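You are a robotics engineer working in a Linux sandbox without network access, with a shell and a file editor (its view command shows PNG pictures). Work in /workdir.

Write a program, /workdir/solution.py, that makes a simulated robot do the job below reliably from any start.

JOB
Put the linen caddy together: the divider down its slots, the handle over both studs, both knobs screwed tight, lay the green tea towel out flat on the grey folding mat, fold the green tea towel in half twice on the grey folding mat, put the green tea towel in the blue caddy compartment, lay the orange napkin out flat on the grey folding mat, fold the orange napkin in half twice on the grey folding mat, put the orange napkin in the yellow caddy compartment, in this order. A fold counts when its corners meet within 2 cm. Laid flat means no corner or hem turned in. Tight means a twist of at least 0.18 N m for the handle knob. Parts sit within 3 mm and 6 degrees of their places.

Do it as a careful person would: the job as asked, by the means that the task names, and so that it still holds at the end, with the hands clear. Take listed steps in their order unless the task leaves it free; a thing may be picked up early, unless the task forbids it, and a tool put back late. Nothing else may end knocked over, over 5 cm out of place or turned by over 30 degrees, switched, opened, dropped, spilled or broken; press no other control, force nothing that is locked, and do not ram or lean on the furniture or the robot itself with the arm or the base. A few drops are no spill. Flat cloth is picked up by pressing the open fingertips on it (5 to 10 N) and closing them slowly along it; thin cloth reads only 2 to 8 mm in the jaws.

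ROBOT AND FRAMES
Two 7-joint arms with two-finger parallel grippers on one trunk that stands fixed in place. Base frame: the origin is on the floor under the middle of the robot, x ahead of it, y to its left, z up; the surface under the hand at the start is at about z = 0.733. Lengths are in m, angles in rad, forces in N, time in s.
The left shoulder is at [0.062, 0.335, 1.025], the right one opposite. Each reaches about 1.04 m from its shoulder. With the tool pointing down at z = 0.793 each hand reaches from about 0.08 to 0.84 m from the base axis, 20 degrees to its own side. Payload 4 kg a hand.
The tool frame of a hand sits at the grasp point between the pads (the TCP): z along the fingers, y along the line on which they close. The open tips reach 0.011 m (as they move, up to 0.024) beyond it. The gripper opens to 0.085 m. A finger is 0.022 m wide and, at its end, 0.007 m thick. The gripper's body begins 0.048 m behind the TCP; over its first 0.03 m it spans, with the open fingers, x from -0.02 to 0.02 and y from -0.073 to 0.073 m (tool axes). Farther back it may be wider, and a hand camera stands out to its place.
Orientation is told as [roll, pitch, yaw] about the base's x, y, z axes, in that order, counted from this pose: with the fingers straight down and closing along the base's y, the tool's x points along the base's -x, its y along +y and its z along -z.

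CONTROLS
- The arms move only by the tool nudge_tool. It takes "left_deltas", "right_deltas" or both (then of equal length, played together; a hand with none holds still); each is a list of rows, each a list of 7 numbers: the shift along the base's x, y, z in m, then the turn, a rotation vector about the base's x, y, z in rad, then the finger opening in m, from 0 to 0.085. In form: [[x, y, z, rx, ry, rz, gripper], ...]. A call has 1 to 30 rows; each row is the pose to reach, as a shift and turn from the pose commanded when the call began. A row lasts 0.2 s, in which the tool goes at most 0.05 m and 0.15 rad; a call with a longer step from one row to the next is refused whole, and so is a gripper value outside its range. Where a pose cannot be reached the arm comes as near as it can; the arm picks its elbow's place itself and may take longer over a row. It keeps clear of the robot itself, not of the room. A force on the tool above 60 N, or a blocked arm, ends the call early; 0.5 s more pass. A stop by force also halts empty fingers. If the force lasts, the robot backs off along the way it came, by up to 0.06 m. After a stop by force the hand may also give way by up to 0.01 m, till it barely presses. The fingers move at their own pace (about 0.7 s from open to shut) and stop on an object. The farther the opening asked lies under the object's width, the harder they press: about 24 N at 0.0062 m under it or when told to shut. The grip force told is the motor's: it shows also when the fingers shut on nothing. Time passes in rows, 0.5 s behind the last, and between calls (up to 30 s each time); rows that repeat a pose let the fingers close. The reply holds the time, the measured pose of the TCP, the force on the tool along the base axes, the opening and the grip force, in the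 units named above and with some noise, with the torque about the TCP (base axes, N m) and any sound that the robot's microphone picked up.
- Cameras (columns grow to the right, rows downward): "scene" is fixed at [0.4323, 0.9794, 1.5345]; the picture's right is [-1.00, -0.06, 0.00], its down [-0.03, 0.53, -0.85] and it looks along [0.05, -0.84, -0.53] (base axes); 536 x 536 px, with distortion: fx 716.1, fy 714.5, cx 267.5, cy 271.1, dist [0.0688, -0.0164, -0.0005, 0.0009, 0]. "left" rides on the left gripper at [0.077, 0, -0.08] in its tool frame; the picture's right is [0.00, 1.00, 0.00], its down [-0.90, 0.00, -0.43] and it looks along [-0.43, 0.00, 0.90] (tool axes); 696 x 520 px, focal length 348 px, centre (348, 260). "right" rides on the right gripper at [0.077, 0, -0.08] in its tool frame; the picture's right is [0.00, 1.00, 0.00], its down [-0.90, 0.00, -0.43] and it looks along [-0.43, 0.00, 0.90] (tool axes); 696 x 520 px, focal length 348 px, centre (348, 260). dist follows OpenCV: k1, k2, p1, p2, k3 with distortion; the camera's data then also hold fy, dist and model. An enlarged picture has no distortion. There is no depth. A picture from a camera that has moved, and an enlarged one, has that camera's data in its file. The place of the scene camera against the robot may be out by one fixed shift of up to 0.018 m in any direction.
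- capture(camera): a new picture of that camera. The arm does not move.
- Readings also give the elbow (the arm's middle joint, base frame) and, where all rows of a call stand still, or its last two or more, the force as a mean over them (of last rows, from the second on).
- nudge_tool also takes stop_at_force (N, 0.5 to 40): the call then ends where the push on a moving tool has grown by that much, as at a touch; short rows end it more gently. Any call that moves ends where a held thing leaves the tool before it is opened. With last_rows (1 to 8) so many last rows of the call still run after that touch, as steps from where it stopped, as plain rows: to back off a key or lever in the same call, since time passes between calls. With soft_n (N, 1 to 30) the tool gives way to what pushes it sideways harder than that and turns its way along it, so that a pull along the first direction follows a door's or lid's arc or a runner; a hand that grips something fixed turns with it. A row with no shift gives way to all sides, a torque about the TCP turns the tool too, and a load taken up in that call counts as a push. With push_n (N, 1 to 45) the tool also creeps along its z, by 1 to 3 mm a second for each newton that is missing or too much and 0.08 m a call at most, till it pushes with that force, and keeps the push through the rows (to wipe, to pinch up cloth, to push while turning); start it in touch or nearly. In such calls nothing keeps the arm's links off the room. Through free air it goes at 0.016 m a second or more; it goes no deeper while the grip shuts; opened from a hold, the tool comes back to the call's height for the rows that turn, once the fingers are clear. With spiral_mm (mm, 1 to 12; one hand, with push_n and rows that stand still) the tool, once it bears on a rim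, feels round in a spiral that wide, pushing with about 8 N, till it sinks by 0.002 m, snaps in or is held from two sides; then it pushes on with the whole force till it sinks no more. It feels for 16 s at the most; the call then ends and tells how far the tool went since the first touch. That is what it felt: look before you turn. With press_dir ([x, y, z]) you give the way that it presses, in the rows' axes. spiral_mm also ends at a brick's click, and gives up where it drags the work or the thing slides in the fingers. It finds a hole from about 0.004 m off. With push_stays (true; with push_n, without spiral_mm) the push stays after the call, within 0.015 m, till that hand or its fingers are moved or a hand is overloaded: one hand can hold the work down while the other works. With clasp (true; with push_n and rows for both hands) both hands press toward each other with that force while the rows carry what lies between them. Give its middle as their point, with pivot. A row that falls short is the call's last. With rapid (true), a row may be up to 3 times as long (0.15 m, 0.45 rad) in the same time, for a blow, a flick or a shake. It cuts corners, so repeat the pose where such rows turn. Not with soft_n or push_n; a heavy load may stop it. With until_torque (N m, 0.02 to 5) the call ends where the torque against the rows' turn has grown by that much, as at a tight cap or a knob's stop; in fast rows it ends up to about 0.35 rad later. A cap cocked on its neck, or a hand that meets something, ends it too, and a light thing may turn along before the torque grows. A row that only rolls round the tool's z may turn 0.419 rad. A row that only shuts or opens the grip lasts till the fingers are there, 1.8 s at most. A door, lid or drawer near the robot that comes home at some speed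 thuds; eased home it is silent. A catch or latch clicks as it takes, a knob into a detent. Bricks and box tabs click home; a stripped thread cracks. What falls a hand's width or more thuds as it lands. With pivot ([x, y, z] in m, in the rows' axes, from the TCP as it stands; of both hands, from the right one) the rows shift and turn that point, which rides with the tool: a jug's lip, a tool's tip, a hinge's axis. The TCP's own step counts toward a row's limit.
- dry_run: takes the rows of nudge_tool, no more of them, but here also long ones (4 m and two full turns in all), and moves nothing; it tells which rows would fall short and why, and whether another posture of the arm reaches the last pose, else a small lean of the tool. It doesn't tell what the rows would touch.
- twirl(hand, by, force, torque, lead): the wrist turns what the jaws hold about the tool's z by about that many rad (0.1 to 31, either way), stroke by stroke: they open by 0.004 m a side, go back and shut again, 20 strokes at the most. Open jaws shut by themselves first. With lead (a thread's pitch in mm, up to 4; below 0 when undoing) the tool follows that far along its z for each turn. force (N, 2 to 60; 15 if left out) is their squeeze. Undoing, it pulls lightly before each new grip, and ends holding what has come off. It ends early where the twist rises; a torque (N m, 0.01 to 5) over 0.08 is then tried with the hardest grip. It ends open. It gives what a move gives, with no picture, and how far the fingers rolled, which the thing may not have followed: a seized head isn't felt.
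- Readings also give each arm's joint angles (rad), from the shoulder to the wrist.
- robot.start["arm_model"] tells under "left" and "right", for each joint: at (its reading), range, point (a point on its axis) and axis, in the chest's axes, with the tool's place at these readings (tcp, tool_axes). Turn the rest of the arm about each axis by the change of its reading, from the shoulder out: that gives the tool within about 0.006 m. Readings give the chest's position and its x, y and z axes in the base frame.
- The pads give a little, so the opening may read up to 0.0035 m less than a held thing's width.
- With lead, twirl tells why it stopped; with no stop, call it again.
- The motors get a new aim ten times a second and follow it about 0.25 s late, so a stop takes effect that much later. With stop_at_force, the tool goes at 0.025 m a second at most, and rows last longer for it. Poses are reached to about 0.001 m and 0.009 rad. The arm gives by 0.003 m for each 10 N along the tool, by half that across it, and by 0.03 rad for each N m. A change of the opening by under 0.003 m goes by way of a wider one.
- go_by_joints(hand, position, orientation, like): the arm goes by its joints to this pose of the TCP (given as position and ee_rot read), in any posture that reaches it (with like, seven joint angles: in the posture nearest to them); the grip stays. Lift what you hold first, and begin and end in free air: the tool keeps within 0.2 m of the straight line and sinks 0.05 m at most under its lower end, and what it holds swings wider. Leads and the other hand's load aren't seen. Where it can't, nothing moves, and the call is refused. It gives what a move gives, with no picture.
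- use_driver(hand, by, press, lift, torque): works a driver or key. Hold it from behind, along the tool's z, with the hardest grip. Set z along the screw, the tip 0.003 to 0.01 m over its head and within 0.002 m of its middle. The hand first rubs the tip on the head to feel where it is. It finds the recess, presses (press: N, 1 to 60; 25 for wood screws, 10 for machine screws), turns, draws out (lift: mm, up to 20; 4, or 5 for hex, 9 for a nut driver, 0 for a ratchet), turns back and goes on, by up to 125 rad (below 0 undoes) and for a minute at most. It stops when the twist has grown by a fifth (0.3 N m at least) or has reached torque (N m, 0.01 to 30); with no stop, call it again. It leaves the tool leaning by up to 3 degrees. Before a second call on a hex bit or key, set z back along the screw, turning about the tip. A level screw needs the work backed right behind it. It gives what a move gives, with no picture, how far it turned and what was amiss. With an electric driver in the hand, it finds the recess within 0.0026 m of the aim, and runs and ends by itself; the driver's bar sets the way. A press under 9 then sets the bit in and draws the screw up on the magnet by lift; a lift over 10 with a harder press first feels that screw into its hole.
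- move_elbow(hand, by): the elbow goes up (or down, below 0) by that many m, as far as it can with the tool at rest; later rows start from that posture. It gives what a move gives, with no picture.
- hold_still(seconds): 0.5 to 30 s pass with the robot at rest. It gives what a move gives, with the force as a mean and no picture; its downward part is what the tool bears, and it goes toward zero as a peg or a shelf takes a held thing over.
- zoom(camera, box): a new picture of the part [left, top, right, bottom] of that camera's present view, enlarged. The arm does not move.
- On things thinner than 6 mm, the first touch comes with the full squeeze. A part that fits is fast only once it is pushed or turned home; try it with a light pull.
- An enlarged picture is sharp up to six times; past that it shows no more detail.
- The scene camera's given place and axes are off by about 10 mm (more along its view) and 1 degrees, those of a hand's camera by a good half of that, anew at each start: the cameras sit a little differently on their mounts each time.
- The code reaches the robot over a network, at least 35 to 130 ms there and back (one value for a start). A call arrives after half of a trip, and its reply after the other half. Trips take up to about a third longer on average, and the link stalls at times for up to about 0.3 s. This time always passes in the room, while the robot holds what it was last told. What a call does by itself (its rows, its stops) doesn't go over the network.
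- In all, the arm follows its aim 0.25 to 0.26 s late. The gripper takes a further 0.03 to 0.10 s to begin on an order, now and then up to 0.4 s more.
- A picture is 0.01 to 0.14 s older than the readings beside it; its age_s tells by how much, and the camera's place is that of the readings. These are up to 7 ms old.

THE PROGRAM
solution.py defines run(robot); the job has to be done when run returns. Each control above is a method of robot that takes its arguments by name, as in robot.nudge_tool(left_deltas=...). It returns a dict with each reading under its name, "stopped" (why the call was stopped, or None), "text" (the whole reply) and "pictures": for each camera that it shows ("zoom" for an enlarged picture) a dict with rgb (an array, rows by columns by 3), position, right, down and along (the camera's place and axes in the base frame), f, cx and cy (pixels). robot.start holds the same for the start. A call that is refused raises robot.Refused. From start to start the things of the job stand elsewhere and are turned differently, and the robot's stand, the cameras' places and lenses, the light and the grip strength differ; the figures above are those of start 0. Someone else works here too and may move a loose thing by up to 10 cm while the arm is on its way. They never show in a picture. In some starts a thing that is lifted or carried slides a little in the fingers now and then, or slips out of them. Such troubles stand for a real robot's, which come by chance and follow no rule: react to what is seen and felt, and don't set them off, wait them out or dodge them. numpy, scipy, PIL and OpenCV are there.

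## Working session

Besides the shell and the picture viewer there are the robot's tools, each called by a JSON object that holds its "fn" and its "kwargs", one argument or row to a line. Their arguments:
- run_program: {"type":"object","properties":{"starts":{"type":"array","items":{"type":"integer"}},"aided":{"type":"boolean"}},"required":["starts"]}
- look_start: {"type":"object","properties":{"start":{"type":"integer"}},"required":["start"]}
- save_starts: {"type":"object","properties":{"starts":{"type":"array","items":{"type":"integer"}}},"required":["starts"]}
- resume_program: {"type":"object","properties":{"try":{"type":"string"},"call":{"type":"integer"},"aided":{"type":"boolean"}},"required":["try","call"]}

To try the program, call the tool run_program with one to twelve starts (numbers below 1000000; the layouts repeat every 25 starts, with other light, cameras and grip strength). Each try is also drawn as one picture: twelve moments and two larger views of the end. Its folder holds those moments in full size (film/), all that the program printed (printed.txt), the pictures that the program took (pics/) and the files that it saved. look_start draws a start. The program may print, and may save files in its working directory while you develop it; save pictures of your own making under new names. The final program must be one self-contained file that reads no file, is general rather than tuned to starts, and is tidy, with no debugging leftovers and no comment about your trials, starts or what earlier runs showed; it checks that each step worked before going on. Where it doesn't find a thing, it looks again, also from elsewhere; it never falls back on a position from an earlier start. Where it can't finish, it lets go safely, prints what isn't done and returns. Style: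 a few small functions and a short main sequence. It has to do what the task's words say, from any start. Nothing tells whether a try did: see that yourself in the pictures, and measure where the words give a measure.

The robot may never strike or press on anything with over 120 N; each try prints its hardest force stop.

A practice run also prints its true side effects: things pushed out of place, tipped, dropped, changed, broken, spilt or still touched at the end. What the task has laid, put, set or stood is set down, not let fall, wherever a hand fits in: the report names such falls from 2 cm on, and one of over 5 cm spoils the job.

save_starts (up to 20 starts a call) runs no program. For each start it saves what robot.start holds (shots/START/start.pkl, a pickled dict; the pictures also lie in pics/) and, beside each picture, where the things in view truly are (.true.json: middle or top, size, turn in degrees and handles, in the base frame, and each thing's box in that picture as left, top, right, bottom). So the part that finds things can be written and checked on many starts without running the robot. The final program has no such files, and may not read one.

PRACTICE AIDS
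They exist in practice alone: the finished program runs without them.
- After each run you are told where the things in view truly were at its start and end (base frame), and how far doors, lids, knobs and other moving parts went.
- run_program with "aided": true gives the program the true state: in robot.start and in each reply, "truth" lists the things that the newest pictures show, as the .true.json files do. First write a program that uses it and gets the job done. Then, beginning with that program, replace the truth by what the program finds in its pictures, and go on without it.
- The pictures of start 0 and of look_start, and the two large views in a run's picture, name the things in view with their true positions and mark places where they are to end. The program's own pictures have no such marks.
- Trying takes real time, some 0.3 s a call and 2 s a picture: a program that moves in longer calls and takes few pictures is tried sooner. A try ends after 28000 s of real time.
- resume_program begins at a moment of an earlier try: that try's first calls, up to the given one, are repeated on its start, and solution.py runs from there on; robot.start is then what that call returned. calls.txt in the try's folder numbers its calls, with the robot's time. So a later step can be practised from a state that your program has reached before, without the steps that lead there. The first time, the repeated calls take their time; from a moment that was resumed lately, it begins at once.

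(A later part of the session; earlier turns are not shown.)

View /workdir/view/a.png

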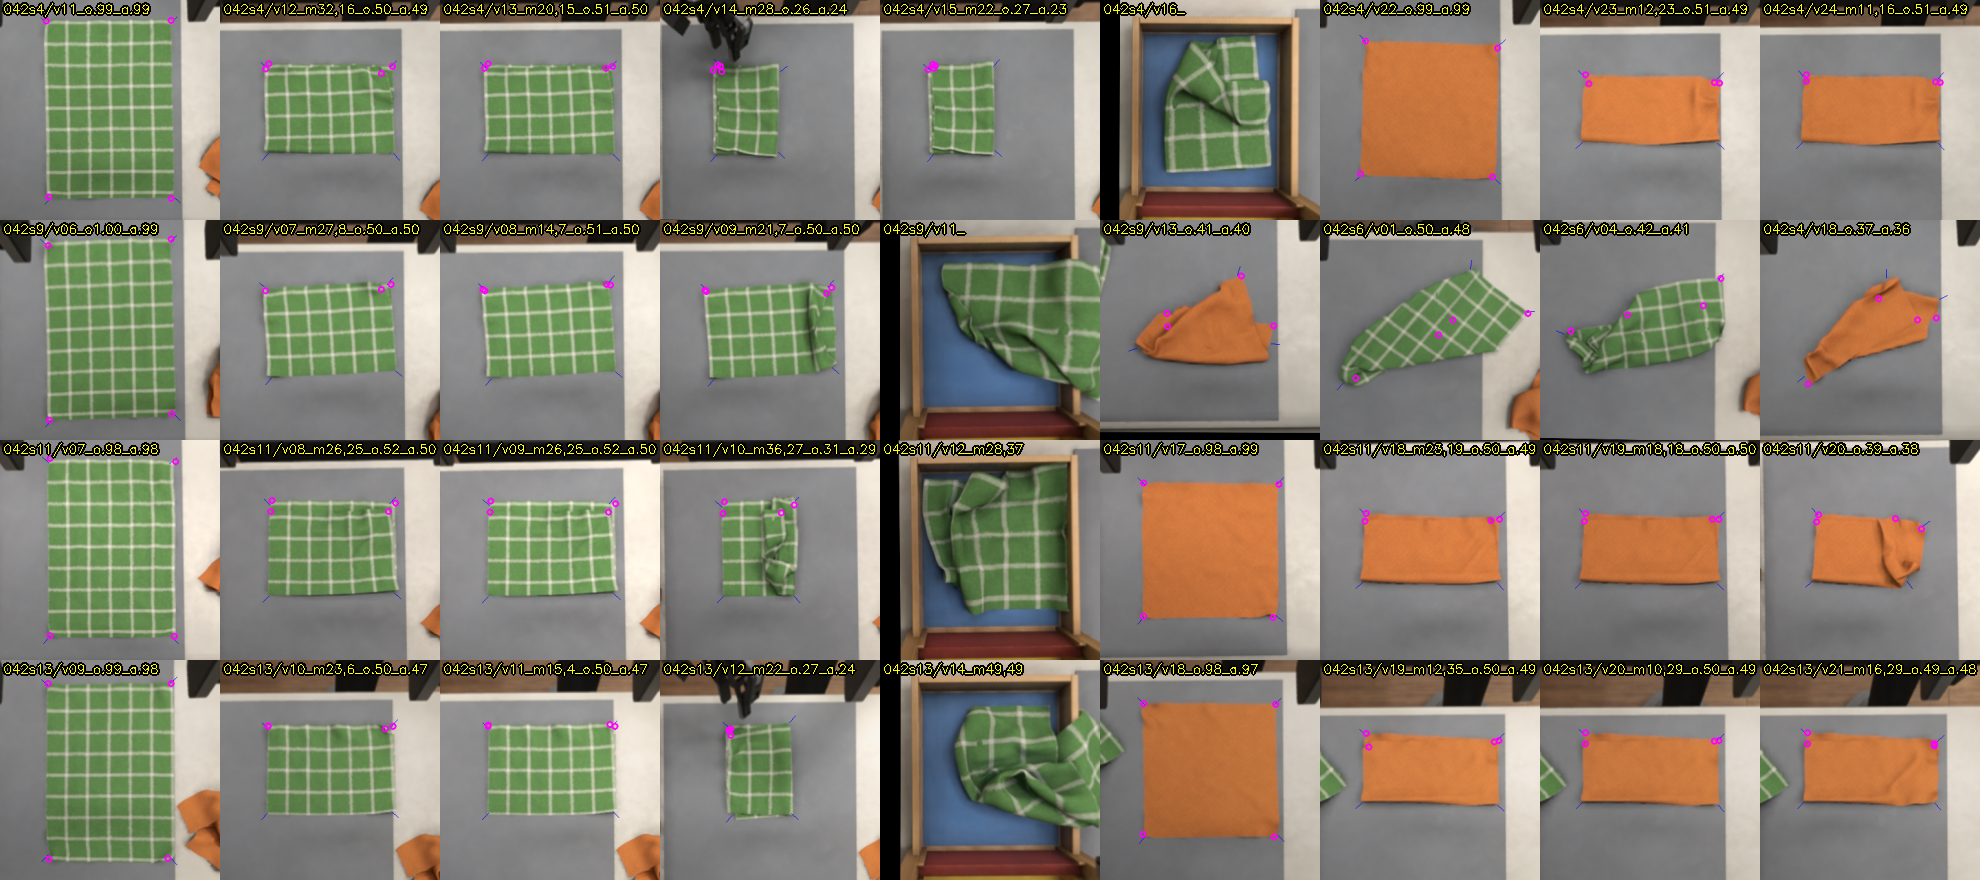

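```bash
cd /workdir && ls && cat src/a_rig.py
```

```text
__pycache__
dev
pics
runs
shots
solution.py
src
start0
view
"""Puts the linen caddy together, then lays out, folds and stows the tea towel and the napkin."""
from collections import namedtuple
from itertools import permutations, product

import cv2
import numpy as np
from scipy.ndimage import binary_fill_holes, gaussian_filter1d, maximum_filter1d
from scipy.optimize import least_squares
from scipy.spatial.transform import Rotation

LEFT, RIGHT = HANDS = "left", "right"
OTHER = {LEFT: RIGHT, RIGHT: LEFT}
SIDE = {LEFT: 1, RIGHT: -1}
SHOULDER = {h: np.array([0.06, 0.33 * SIDE[h], 1.025]) for h in HANDS}
CAMERA_OUT = {LEFT: 1.5 * np.pi, RIGHT: 0.5 * np.pi}  # the yaws that turn each camera away from the other hand
WRIST_NEAREST, WRIST_FARTHEST, WRIST_TO_TCP = 0.27, 0.722, 0.31
FINGERS_DOWN = np.diag([-1.0, 1.0, -1.0])
CAMERA_PLACE, CAMERA_AXES = np.array([0.077, 0, -0.08]), np.array([[0, 1, 0], [-0.9, 0, -0.43], [-0.43, 0, 0.9]])
# Balls (x, y, z, radius in the tool frame) that cover the hand with its cameras.
HULL = np.array([[0.08, 0, -0.085, 0.025], [0.07, 0.03, -0.15, 0.028], [0.07, -0.03, -0.15, 0.028],
                 [-0.05, 0.015, -0.13, 0.032], [-0.05, -0.015, -0.13, 0.032], [0, 0.045, -0.06, 0.025],
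                 [0, -0.045, -0.06, 0.025], [0, 0, -0.12, 0.048], [0, 0, -0.22, 0.05], [0, 0, -0.31, 0.06],
                 [0, 0.02, 0.005, 0.014], [0, -0.02, 0.005, 0.014]])
OPEN, TIP = 0.085, 0.023
AHEAD, ASIDE, UP = np.eye(3)
MAT_Z, TRAVEL_Z = 0.733, 0.94


class Failed(Exception):
    """A step that did not work."""


def unit(v):
    return np.asarray(v, float) / (np.linalg.norm(v) + 1e-12)


def heading(v):
    return np.arctan2(v[1], v[0])


def wrapped(angle, period=2 * np.pi):
    return (angle + period / 2) % period - period / 2


def toward(angle):
    return np.array([np.cos(angle), np.sin(angle), 0.0])


def at(point, z=0.0):
    return np.array([point[0], point[1], z])


def apart(a, b):
    """The level distance between points."""
    return np.linalg.norm(np.asarray(a)[..., :2] - np.asarray(b)[..., :2], axis=-1)


def retry(times, step, *args):
    for left in reversed(range(times)):
        try:
            return step(*args)
        except Failed as trouble:
            if not left:
                raise
            print(f"Trying again: {trouble}.")


# ---------------------------------------------------------------- moving

def pose(point, yaw, lean=(0, 0)):
    """x, y, z, the yaw, and the angles by which the fingers point off the vertical toward x and y."""
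    return np.array([*point[:3], yaw, lean[0], lean[1]], float)


def shifted(p, by):
    return np.r_[p[:3] + by, p[3:]]


def level(p, z):
    return shifted(p, UP * (z - p[2]))


def axes_of(p):
    return (Rotation.from_rotvec([p[5], -p[4], 0]) * Rotation.from_rotvec([0, 0, p[3]])).as_matrix() @ FINGERS_DOWN


def hull_of(p):
    return p[:3] + HULL[:, :3] @ axes_of(p).T


def gap(p, q):
    """The room between two hands at these poses."""
    return (np.linalg.norm(hull_of(p)[:, None] - hull_of(q), axis=2) - HULL[:, 3:] - HULL[:, 3]).min()


def reaches(hand, p):
    return WRIST_NEAREST < np.linalg.norm(p[:3] - WRIST_TO_TCP * axes_of(p)[:, 2] - SHOULDER[hand]) < WRIST_FARTHEST


def reaching(hand, point, yaw, lean=(0, 0), way=None, offset=(0, 0, 0)):
    """The pose that has the point at this offset in the tool frame and leans no more than the arm's reach asks."""
    way = unit((point[:3] - SHOULDER[hand])[:2] if way is None else way[:2])
    for more in [*sorted(np.arange(-1.2, 1.2, 0.02), key=abs), 0]:
        p = pose(point, yaw, np.asarray(lean)[:2] + more * way)
        p = shifted(p, -axes_of(p) @ offset)
        if reaches(hand, p):
            break
    return p


def wrist_yaw(hand, point, yaw, prefer=np.pi, period=np.pi):
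    """Of the yaws a period apart, the one that the wrist allows there and that is nearest the preferred one."""
    low = heading(point[:2] - SHOULDER[hand][:2]) + 0.3
    options = np.arange(low + (yaw - low) % period, low + 2 * np.pi - 0.6, period)
    return options[np.argmin(np.abs(options - prefer))] if len(options) else low


class Rig:
    """The robot with its newest readings and its cameras' corrections, moved by absolute poses."""

    def __init__(self, robot):
        self.robot, self.last = robot, robot.start
        self.grip = dict.fromkeys(HANDS, OPEN)
        self.shut = dict.fromkeys(HANDS, 0.0)
        self.mount = dict.fromkeys(HANDS, np.zeros(6))
        self.gains = dict.fromkeys(HANDS, np.ones(3))

    def call(self, name, **args):
        try:
            self.last = getattr(self.robot, name)(**args)
        except self.robot.Refused as refusal:
            raise Failed(f"the robot refused a move ({refusal})") from refusal
        return self.last

    def read(self, hand, what):
        return np.array(self.last[f"{hand}_{what}"])

    def pose(self, hand):
        point = self.read(hand, "position")
        turn = Rotation.from_euler("xyz", self.read(hand, "ee_rot"))
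        fingers = turn.apply(-UP)
        lean = unit(fingers[:2]) * np.arccos(np.clip(-fingers[2], -1, 1))
        yaw = (Rotation.from_rotvec([-lean[1], lean[0], 0]) * turn).as_rotvec()[2]
        about = heading(point - SHOULDER[hand]) + np.pi - SIDE[hand] * self.read(hand, "joint angles")[6]
        return pose(point, yaw + 2 * np.pi * np.round((about - yaw) / (2 * np.pi)), lean)

    def move(self, paths, grip=None, speed=0.22, **options):
        """Takes each hand through its poses, the hands in step. True if nothing stopped it."""
        paths = {h: np.vstack([self.pose(h), p]) for h, p in paths.items()}
        steps = np.array([np.diff(p, axis=0) for p in paths.values()])
        turns = np.abs(steps[..., 3]) + np.linalg.norm(steps[..., 4:], axis=-1)
        rows = np.maximum(np.linalg.norm(steps[..., :3], axis=-1) / (0.2 * speed), turns / 0.14).max(axis=0)
        knots = np.r_[0, np.cumsum(rows + 1e-6)]
        times = np.linspace(0, knots[-1], int(np.ceil(knots[-1])) + 1)
        paths = {h: np.column_stack([np.interp(times, knots, c) for c in p.T]) for h, p in paths.items()}
        if grip is not None:
            self.grip.update(dict.fromkeys(paths, grip))
        for first in range(0, len(times) - 1, 30):
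            deltas = {f"{h}_deltas": [self.row(p[first], q, self.grip[h]) for q in p[first + 1:first + 31]]
                      for h, p in paths.items()}
            if self.call("nudge_tool", **deltas, **options)["stopped"]:
                return False
        return True

    @staticmethod
    def row(start, end, opening):
        turn = Rotation.from_matrix(axes_of(end) @ axes_of(start).T).as_rotvec()
        return [float(v) for v in (*(end - start)[:3], *turn, opening)]

    def go(self, paths, grip=None, speed=0.22):
        if not self.move(paths, grip, speed):
            raise Failed(f"a move was cut short ({self.last['stopped']})")

    def travel(self, targets, grip=None, clear=TRAVEL_Z):
        """Up to a clear height, across, and down."""
        def over(hand, p):
            return reaching(hand, at(p, max(p[2], clear)), p[3], p[4:])
        self.go({h: [over(h, self.pose(h)), over(h, p), p] for h, p in targets.items()}, grip)

    def settle(self, hand, target):
        for _ in range(3):
            error = self.pose(hand) - target
            if np.linalg.norm(error[:2]) < 0.0006 and np.abs(error[2:] * [8, 1, 1, 1]).max() < 0.008:
                return
            self.go({hand: target})

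    def lower(self, hand, z, force, speed=0.025):
        """Straight down till the hand bears on something; the height at which it ends."""
        self.move({hand: level(self.pose(hand), z)}, speed=speed, stop_at_force=force)
        return self.pose(hand)[2]

    def fingers(self, hands, opening):
        self.grip.update(dict.fromkeys(hands, opening))
        self.call("nudge_tool", **{f"{h}_deltas": [[0.0] * 6 + [float(opening)]] for h in hands})

    def width(self, hand):
        return self.read(hand, "opening") - self.shut[hand]

    def park(self, hand):
        rest = pose([0.36, 0.46, 1.12] if hand == LEFT else [0.4, -0.56, 1.05], self.pose(hand)[3])
        rest[3] = np.clip(rest[3], 0.4, 5.2)
        if apart(self.pose(hand), rest) > 0.02:
            self.travel({hand: rest})

    def ease(self, hand):
        """Takes the arm into its plain posture, the elbow up, where it has most room to move."""
        here, joints = self.pose(hand), self.read(hand, "joint angles")
        like = [-SIDE[hand] * heading(here[:3] - SHOULDER[hand]), 0.4, 0, joints[3], 0, 1.3, joints[6]]
        if abs(joints[2]) > 0.8:
            self.call("go_by_joints", hand=hand, position=here[:3].tolist(), like=[float(q) for q in like],
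                      orientation=self.read(hand, "ee_rot").tolist())

    def view(self, hand):
        return View(self.robot.capture(camera=hand)["pictures"][hand], self.mount[hand], self.gains[hand])

    def look(self, hand, point, height, yaw, slant=0.23):
        """A picture from this height over the point; with no slant, from straight above it."""
        yaw = wrist_yaw(hand, point, yaw, period=2 * np.pi)
        offset = CAMERA_PLACE + self.mount[hand][:3] @ CAMERA_AXES + [-slant * height, 0, height]
        self.travel({hand: reaching(hand, point, yaw, offset=offset)}, OPEN)
        return self.view(hand)
```

```bash
cd /workdir && cat src/d_cloth.py
```

```text
# ---------------------------------------------------------------- seeing cloth

Cloth = namedtuple("Cloth", "name colour width length floor")
TOWEL = Cloth("green tea towel", "green", 0.29, 0.397, "blue")
NAPKIN = Cloth("orange napkin", "orange", 0.309, 0.309, "yellow")
# Its place on the outline, where its hems would meet, where the cloth really ends, the way inward, and its angle.
Corner = namedtuple("Corner", "index point tip inward angle")


class Shape:
    """A cloth's outline on the table, in even steps, counter-clockwise."""
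    STEP = 0.002

    def __init__(self, outline):
        area = cv2.contourArea(np.float32(outline[:, :2]), oriented=True)
        outline = gaussian_filter1d(outline[::1 if area > 0 else -1], 1.5, axis=0, mode="wrap")
        run = np.r_[0, np.cumsum(apart(outline[1:], outline[:-1]))]
        self.outline = np.column_stack([np.interp(np.arange(0, run[-1], self.STEP), run, c) for c in outline.T])
        self.area, self.middle = abs(area), self.outline.mean(axis=0)

    def stretch(self, index, start, end):
        steps = np.rint(np.linspace(start, end, 50) / self.STEP).astype(int)
        return self.outline.take(index + steps, axis=0, mode="wrap")

    def run(self, start, end):
        return (end - start) % len(self.outline) * self.STEP

    def corner(self, index, after=0.09, before=0.09):
        hems = [self.stretch(index, 0.03, max(after, 0.04)), self.stretch(index, -0.03, -max(before, 0.04))]
        (a, b), (u, v) = [h.mean(axis=0) for h in hems], [unit(np.polyfit(range(len(h)), h, 1)[0]) for h in hems]
        angle = (heading(v) - heading(u) + 0.5) % (2 * np.pi) - 0.5
        point = a + u * np.cross(b - a, v)[2] / np.sin(angle) if 1 < angle < 2.2 else self.outline[index]
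        inward, near = toward(heading(u) + angle / 2), self.stretch(index, -0.05, 0.05)
        aside = np.abs(np.cross(near - point, inward)[:, 2])
        depth = ((near - point) @ inward)[aside < aside.min() + 0.008].min()
        return Corner(index, point, point + inward * depth, inward, angle)

    def corners(self):
        """All places where the outline turns sharply outward."""
        chords = (np.roll(self.outline, -40, axis=0) - np.roll(self.outline, -10, axis=0)) @ [1, 1j, 0]
        turn = gaussian_filter1d((np.angle(chords / np.roll(chords, 50)) + 2.2) % (2 * np.pi) - 2.2, 5, mode="wrap")
        return [self.corner(i) for i in np.flatnonzero((turn == maximum_filter1d(turn, 41, mode="wrap")) & (turn > 0.9))]

    def quad(self):
        """The near left, near right, far right and far left corners of the four-sided figure that fits."""
        turn = wrapped(heading(Box(self.outline).along), np.pi / 2)
        ends = [np.argmax(gaussian_filter1d(self.outline @ toward(turn + eighth * np.pi / 4), 10, mode="wrap"))
                for eighth in (3, 5, 7, 1)]
        return [self.corner(end, self.run(end, ends[i - 3]) - 0.03, self.run(ends[i - 1], end) - 0.03)
                for i, end in enumerate(ends)]

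    def sides(self):
        """The lengths of that figure's near, right, far and left sides."""
        points = np.array([corner.point for corner in self.quad()])
        return apart(points, np.roll(points, -1, axis=0))

    def stray(self):
        """How far the outline strays from that figure."""
        figure = np.float32([corner.point[:2] * 1000 for corner in self.quad()])
        return max(abs(cv2.pointPolygonTest(figure, tuple(p), True)) for p in self.outline[:, :2] * 1000) / 1000


def cloth_in(view, cloth, low, high, z=MAT_Z + 0.002):
    """The shape of the cloth between two corners of the table, or None."""
    plan = Plan(view, at((low + high) / 2, z), np.max(high - low) / 2, 0.0015)
    points = plan.points(np.moveaxis(np.indices(plan.seen.shape), 0, -1))[..., :2]
    within = np.all((points > low[:2]) & (points < high[:2]), axis=2)
    mask = closed(opened(coloured(plan.rgb, cloth.colour) & within & plan.seen, 1), 5)
    for outline in plan.outlines(mask)[:1]:
        shape = Shape(outline)
        shape.whole = (cv2.erode(np.uint8(plan.seen), disc(3))[plan.cells(outline)] == 0).sum() < 5
        shape.plan, shape.mask = plan, mask
        if shape.area > 0.004:
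            return shape
    return None


def find_cloth(rig, mat, cloth, near):
    """The cloth's shape, if possible from a view that shows all of it."""
    shape = None
    rig.park(LEFT)
    for yaw, height in ((np.pi, 0.5), (np.pi, 0.58), (0.5 * np.pi, 0.55), (1.5 * np.pi, 0.55)):
        view = rig.look(RIGHT, at(near, MAT_Z), height, yaw, 0.33)
        shape = cloth_in(view, cloth, mat.low - [0.05, 0.01, 0], mat.high + [0.03, 0.35, 0]) or shape
        if shape and shape.whole:
            break
        near = shape.middle if shape else mat.middle + 0.1 * ASIDE
    if shape is None:
        raise Failed(f"the {cloth.name} is nowhere to be seen")
    return shape


# ---------------------------------------------------------------- handling cloth

LEAN = [1.0]  # DEV
INSIDE, OUTSIDE, TILT = 0.03, 0.012, 0.05  # how the fingertips stand astride an edge that they pinch


def room(mat, p):
    """How far a hand at this pose is from the wall behind the mat and from the caddy beside it."""
    balls = hull_of(p)
    handle = np.maximum((balls - at([mat.middle[0] + 0.01, mat.low[1] - 0.02], 0.875)), [-1, 0, 0])
    rim = np.maximum(balls - at([0, mat.low[1] - 0.015], 0.777), 0)[:, 1:]
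    free = [mat.high[0] + 0.035 - balls[:, 0], np.linalg.norm(handle, axis=1) - 0.022, np.linalg.norm(rim, axis=1)]
    return (np.min(free, axis=0) - HULL[:, 3]).min()


def tips_at(hand, point, height, yaw, lean=(0, 0)):
    """The pose with the fingertips at this height over a point of the mat."""
    return reaching(hand, at(point, MAT_Z + height), yaw, lean, offset=(0, 0, TIP))


def stances(hand, mat, point, inward, turn=0.0, tilt=0.0):
    """Poses with the fingertips on a point and closing this way, that leave the wrist this turn; each with its cost."""
    low = heading(point - SHOULDER[hand]) + 0.3
    for lean, yaw in product(np.arange(-0.6, 0.61, 0.1), heading(inward) + np.pi * np.arange(-1.5, 3)):
        if low < min(yaw, yaw + turn) and max(yaw, yaw + turn) < low + 5.68:
            p = pose(at(point, MAT_Z), yaw, inward * tilt + np.cross(UP, inward) * lean)
            p = shifted(p, -axes_of(p)[:, 2] * TIP)
            if reaches(hand, p) and room(mat, p) > 0.005:
                yield abs(lean) + 10 * max(0.025 - room(mat, p), 0), p


def hold_of(corner):
    """Where the inner fingertip goes to pinch a corner."""
    short = (corner.tip - corner.point) @ corner.inward
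    return corner.tip + corner.inward * np.clip(INSIDE - short, 0.018, INSIDE)


def grips(mat, corners, turns):
    """The pairs of stances in which the hands can pinch their corners together, each with its cost."""
    options = [list(stances(h, mat, hold_of(corners[h]), corners[h].inward, turns[h], TILT)) for h in HANDS]
    for (a, left), (b, right) in product(*options):
        if gap(left, right) > 0.02:
            yield a + b, {LEFT: left, RIGHT: right}


def cheapest(options):
    best = min(options, key=lambda option: option[0], default=None)
    if best is None:
        raise Failed("the cloth lies where the hands cannot get at it")
    return best[1]


def touch_down(rig, hand, stance, opening):
    back = -axes_of(stance)[:, 2]
    rig.travel({hand: shifted(stance, 0.06 * back)}, opening, clear=0.9)
    rig.move({hand: shifted(stance, 0.018 * UP)}, speed=0.1)
    if apart(rig.pose(hand), stance) > 0.01 or rig.move({hand: shifted(stance, -0.02 * UP)}, stop_at_force=3):
        raise Failed("the arm does not get to the cloth")


def pinch(rig, hand, stance, inward, opening=INSIDE + OUTSIDE):
    """Presses the inner fingertip on the cloth, and draws the other up to it along the table."""
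    across = axes_of(stance)[:, 1]
    slide = across * np.sign(across @ inward) * opening / 2
    touch_down(rig, hand, shifted(stance, -slide), opening)
    rows = [[*map(float, slide * part), 0.0, 0.0, 0.0, opening * (1 - part)] for part in np.arange(-2, 7).clip(0) / 6]
    rig.call("nudge_tool", push_n=6, **{f"{hand}_deltas": rows})
    rig.grip[hand] = 0.0
    if not 0.0004 < rig.width(hand) < 0.012:
        raise Failed("the pinch took no cloth")


def pinch_both(rig, corners, poses):
    """The nearer hand goes first, since the other arm has to reach over it."""
    for hand in sorted(HANDS, key=lambda h: poses[h][0] + 0.05 * SIDE[h]):
        if hand == LEFT and rig.grip[RIGHT]:
            rig.park(RIGHT)
        pinch(rig, hand, poses[hand], corners[hand].inward)


def holding(hand, point, height, yaw, hem, turn, most):
    """The pose, turned off the yaw of a hanging cloth, that holds a corner with no slack in the hem running that way."""
    lean = min(LEAN[0] * np.arccos(min(np.sqrt(0.5) / np.cos(turn), 1)), most)
    return tips_at(hand, point, height, yaw + turn, toward(heading(hem) + turn) * lean)


def let_go(rig, hands):
    rig.fingers(hands, 0.045)
    rig.go({hand: shifted(rig.pose(hand), -0.06 * axes_of(rig.pose(hand))[:, 2]) for hand in hands})


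def smooth(rig, mat, corner):
    """Strokes a curled tip outward, just clear of the cloth, and presses it down."""
    start = corner.tip + corner.inward * 0.04
    hand, stance = cheapest((cost + 0.2 * (h == LEFT), (h, p)) for h in HANDS
                            for cost, p in stances(h, mat, corner.point, corner.inward))
    rig.park(OTHER[hand])
    touch_down(rig, hand, shifted(stance, start - corner.point), 0)
    here, stroke = rig.pose(hand), corner.point + corner.inward * 0.008 - start
    rig.go({hand: [shifted(here, 0.005 * UP), shifted(here, stroke + 0.005 * UP)]}, speed=0.04)
    rig.lower(hand, MAT_Z, 3)
    rig.go({hand: shifted(rig.pose(hand), 0.05 * UP)})


# ---------------------------------------------------------------- laying a cloth out flat

SLANT = unit([0.45, -0.89, 0])  # the line along which a cloth is drawn out, clear of the caddy and the other cloth


def near_left(mat, cloth):
    """Where a cloth that is laid out has its near left corner."""
    return at([max(mat.low[0] + 0.025, min(0.39, mat.high[0] - 0.06 - cloth.length)), mat.high[1] - 0.025])


def draw_out(rig, mat, cloth, shape):
    """Lifts the cloth by a pinch of its top layer and trails it onto the mat, so that corners come free."""
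    depth = cv2.distanceTransform(np.uint8(binary_fill_holes(shape.mask)), cv2.DIST_L2, 5) * shape.plan.step
    points = shape.plan.points(np.argwhere(depth > min(0.025, 0.8 * depth.max())))
    point = points[np.argmin(apart(points, mat.middle - 0.1 * AHEAD + np.random.normal(0, 0.05, 3)))]
    across = np.cross(UP, unit(at(point - SHOULDER[RIGHT])))
    pinch(rig, RIGHT, cheapest(stances(RIGHT, mat, point + across * 0.02, across)), across, 0.04)
    drop, end, yaw = np.hypot(cloth.width, cloth.length), near_left(mat, TOWEL) + [0.29, -0.28, 0], rig.pose(RIGHT)[3]
    rig.go({RIGHT: [tips_at(RIGHT, point, 0.7 * drop, yaw), tips_at(RIGHT, end - SLANT * (drop + 0.07), drop, 3.6)]})
    rig.go({RIGHT: [tips_at(RIGHT, end - SLANT * back, up, 3.6) for back, up in ((0.25, 0.25), (0.03, 0.08), (0, 0.01))]})
    let_go(rig, [RIGHT])
    return end - SLANT * drop * 0.4


def doubt(shape, cloth, a, b):
    """How unlike the two ends of one hem these corners look."""
    run, chord = shape.run(a.index, b.index), apart(a.tip, b.tip)
    length = min(abs(run - cloth.width), abs(run - cloth.length) + 0.1 * shape.area / (cloth.width * cloth.length))
    return length / 0.04 + (run - chord) / 0.05 + (abs(a.angle - np.pi / 2) + abs(b.angle - np.pi / 2)) / 0.5


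def hem_grips(mat, cloth, shape):
    """The ways to take the likelier hems: cost, then the hands' corners, stances and turns to hold the hem across."""
    pairs = [(a, b) for a, b in permutations(shape.corners(), 2) if apart(a.tip, b.tip) > 0.19]
    for pair in [pair for pair in pairs if doubt(shape, cloth, *pair) < 4.5]:
        for same_side_up, (a, b) in enumerate((pair, pair[::-1])):
            swing = wrapped(np.pi / 2 - heading(a.tip - b.tip))
            corners = {LEFT: a, RIGHT: b}
            turns = {h: swing + wrapped(-heading(c.inward) - swing, np.pi) for h, c in corners.items()}
            if abs(swing + heading(a.tip + b.tip)) < 1.85:
                for cost, poses in grips(mat, corners, {h: turns[h] + SIDE[h] * np.pi / 4 for h in HANDS}):
                    yield doubt(shape, cloth, *pair) + cost + same_side_up + 0.3 * abs(swing), (corners, poses, turns)


def pull_taut(rig, longest):
    """Draws the hands apart till the cloth between them is taut; how far apart the fingertips end."""
    left, right = rig.pose(LEFT), rig.pose(RIGHT)
    more = unit(left[:3] - right[:3]) * (longest - apart(left, right))
    if rig.move({LEFT: shifted(left, more)}, speed=0.015, stop_at_force=1.2):
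        raise Failed("the cloth does not come taut between the hands")
    return apart(*(p[:3] + axes_of(p)[:, 2] * TIP for p in map(rig.pose, HANDS)))


def lay_by_hem(rig, mat, cloth, corners, poses, turns):
    """Lets the cloth hang from both hands, stretches it and lays it down away from the robot."""
    def hands(span, way):
        wide = min(span, 0.385)
        right = np.maximum(near_left(mat, cloth) - ASIDE * (0.015 + wide), [0, mat.low[1] + 0.08, 0])
        places = {LEFT: right + ASIDE * wide, RIGHT: right + AHEAD * np.sqrt(span ** 2 - wide ** 2)}
        return {h: [holding(h, places[h] + AHEAD * ahead, up, poses[h][3] + turns[h], -SIDE[h] * ASIDE, SIDE[h] * turn,
                            4 * up) for ahead, up, turn in way] for h in HANDS}
    pinch_both(rig, corners, poses)
    rig.go({hand: tips_at(hand, poses[hand], 0.2, poses[hand][3], poses[hand][4:]) for hand in HANDS})
    rig.go(hands(max(0.2, apart(*poses.values()) - 0.01), [(0.0, cloth.length + 0.04, 0)]))
    span = pull_taut(rig, np.hypot(cloth.width, cloth.length) + 0.03) - 0.006
    drop = min(cloth.length, cloth.width * cloth.length / (span + 0.035))
    rig.go(hands(span, [(-0.09, drop + 0.01, 0)]), speed=0.1)
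    rig.go(hands(span, [(0.06, drop - 0.08, 0.1), (drop - 0.17, 0.13, 0.4), (drop - 0.12, 0.08, 0.65),
                        (drop - 0.06, 0.026, np.pi / 4), (drop - 0.02, 0.008, np.pi / 4)]), speed=0.15)
    let_go(rig, HANDS)
    return near_left(mat, cloth) + [drop / 2, -span / 2, 0]


def spread_out(mat, cloth, shape):
    """Whether the cloth lies square in its place, open but for its tips."""
    goal = near_left(mat, cloth) + np.array([[0, 0, 0], [0, -1, 0], [1, -1, 0], [1, 0, 0]]) * [cloth.length, cloth.width, 0]
    points = np.array([corner.point for corner in shape.quad()])
    return (shape.area > 0.93 * cloth.width * cloth.length and apart(points, goal).max() < 0.05
            and np.all((points > mat.low)[:, :2] & (points < mat.high)[:, :2]))


def lay_flat(rig, mat, cloth):
    """Each laying frees the corners that hang lowest, and the next one takes the cloth by these."""
    near, strokes = mat.middle + 0.25 * ASIDE, 0
    for _ in range(14):
        shape = find_cloth(rig, mat, cloth, near)
        near, share = shape.middle, shape.area / (cloth.width * cloth.length)
        curled = [corner for corner in shape.quad() if (corner.tip - corner.point) @ corner.inward > 0.01]
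        if spread_out(mat, cloth, shape) and not curled and share > 0.965 and shape.stray() < 0.012:
            return shape
        try:
            if share > 0.9 and curled and strokes < 2:
                strokes += 1
                for corner in curled:
                    smooth(rig, mat, corner)
                continue
            strokes = 0
            ways = list(hem_grips(mat, cloth, shape)) if share > 0.3 and near[1] < mat.high[1] else []
            near = lay_by_hem(rig, mat, cloth, *cheapest(ways)) if ways else draw_out(rig, mat, cloth, shape)
        except Failed as trouble:
            print(f"Trying again: {trouble}.")
            let_go(rig, HANDS)
    raise Failed(f"the {cloth.name} does not come to lie flat")


# ---------------------------------------------------------------- folding and stowing

ARC = ((0.1, 0.13, 0.3, 0.25), (0.3, 0.33, 0.5, 0.6), (0.5, 0.49, 0.5, 0.6), (0.7, 0.38, 0.7, 0.5), (0.87, 0.2, 0.9, 0.3), (1, 0, 1, 0))  # along and up, as shares of the way


def fold(rig, mat, corners, goals, lean, height):
    """Carries a corner in each hand over to the corner that it is to meet."""
    turns = {h: wrapped(heading(-goals[h].inward) - heading(corners[h].inward)) for h in HANDS}
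    poses, paths = cheapest(grips(mat, corners, turns)), {}
    pinch_both(rig, corners, poses)
    for hand in HANDS:
        start = hold_of(corners[hand])
        way = goals[hand].point + goals[hand].inward * (apart(start, corners[hand].point) - 0.006) - start
        hem = unit(goals[OTHER[hand]].point - goals[hand].point)
        paths[hand] = [tips_at(hand, start + way * along, height + up * np.linalg.norm(way), poses[hand][3] + turns[hand] * turn,
                               hem * max(lean, LEAN[0] * tilt)) for along, up, turn, tilt in ARC]
    rig.go(paths, speed=0.11)
    let_go(rig, HANDS)


def fold_twice(rig, mat, cloth, shape):
    near_l, near_r, far_r, far_l = shape.quad()
    fold(rig, mat, {LEFT: far_l, RIGHT: far_r}, {LEFT: near_l, RIGHT: near_r}, 0, 0.009)
    shape = find_cloth(rig, mat, cloth, shape.middle - AHEAD * cloth.length / 4)
    for corner in shape.quad()[:2]:
        smooth(rig, mat, corner)
    shape = find_cloth(rig, mat, cloth, shape.middle)
    near_l, near_r, far_r, far_l = shape.quad()
    fold(rig, mat, {LEFT: near_l, RIGHT: far_l}, {LEFT: near_r, RIGHT: far_r}, 0.85 - 1.5 * cloth.length, 0.016)
    shape = find_cloth(rig, mat, cloth, shape.middle - ASIDE * cloth.width / 4)
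    smooth(rig, mat, shape.quad()[1])
    return find_cloth(rig, mat, cloth, shape.middle)


def stow(rig, mat, cloth, shape):
    """Takes the packet by its spine and draws it over the caddy's rim, so that it settles flat in its compartment."""
    floor = search(rig, f"{cloth.floor} compartment", lambda view: floor_in(view, cloth.floor))
    floor = floor_in(rig.look(RIGHT, floor.middle, 0.38, 0.5 * np.pi, 0.1), cloth.floor) or floor
    near_l, near_r, far_r, far_l = shape.quad()
    inward = np.cross(unit(far_l.point - near_l.point), UP)
    start = (near_l.point + far_l.point) / 2 + inward * 0.04
    stance = cheapest((cost + abs(p[3] - np.pi), p) for cost, p in stances(RIGHT, mat, start, inward, 0, TILT))
    pinch(rig, RIGHT, stance, inward, 0.06)
    end = floor.middle + [0.01 * np.sign(floor.middle[0] - mat.middle[0]), 0.03 - cloth.width / 4, 0]
    rig.go({RIGHT: [tips_at(RIGHT, start + inward * 0.08, 0.11, stance[3]), tips_at(RIGHT, start + inward * 0.1, 0.15, np.pi)]
            + [tips_at(RIGHT, end + ASIDE * back, up, np.pi) for back, up in ((0.22, 0.15), (0.18, 0.125), (0.1, 0.085), (0.04, 0.05), (0, 0.02))]}, speed=0.1)
    rig.fingers([RIGHT], 0.04)
    rig.go({RIGHT: shifted(rig.pose(RIGHT), 0.1 * UP)})
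    return floor
```

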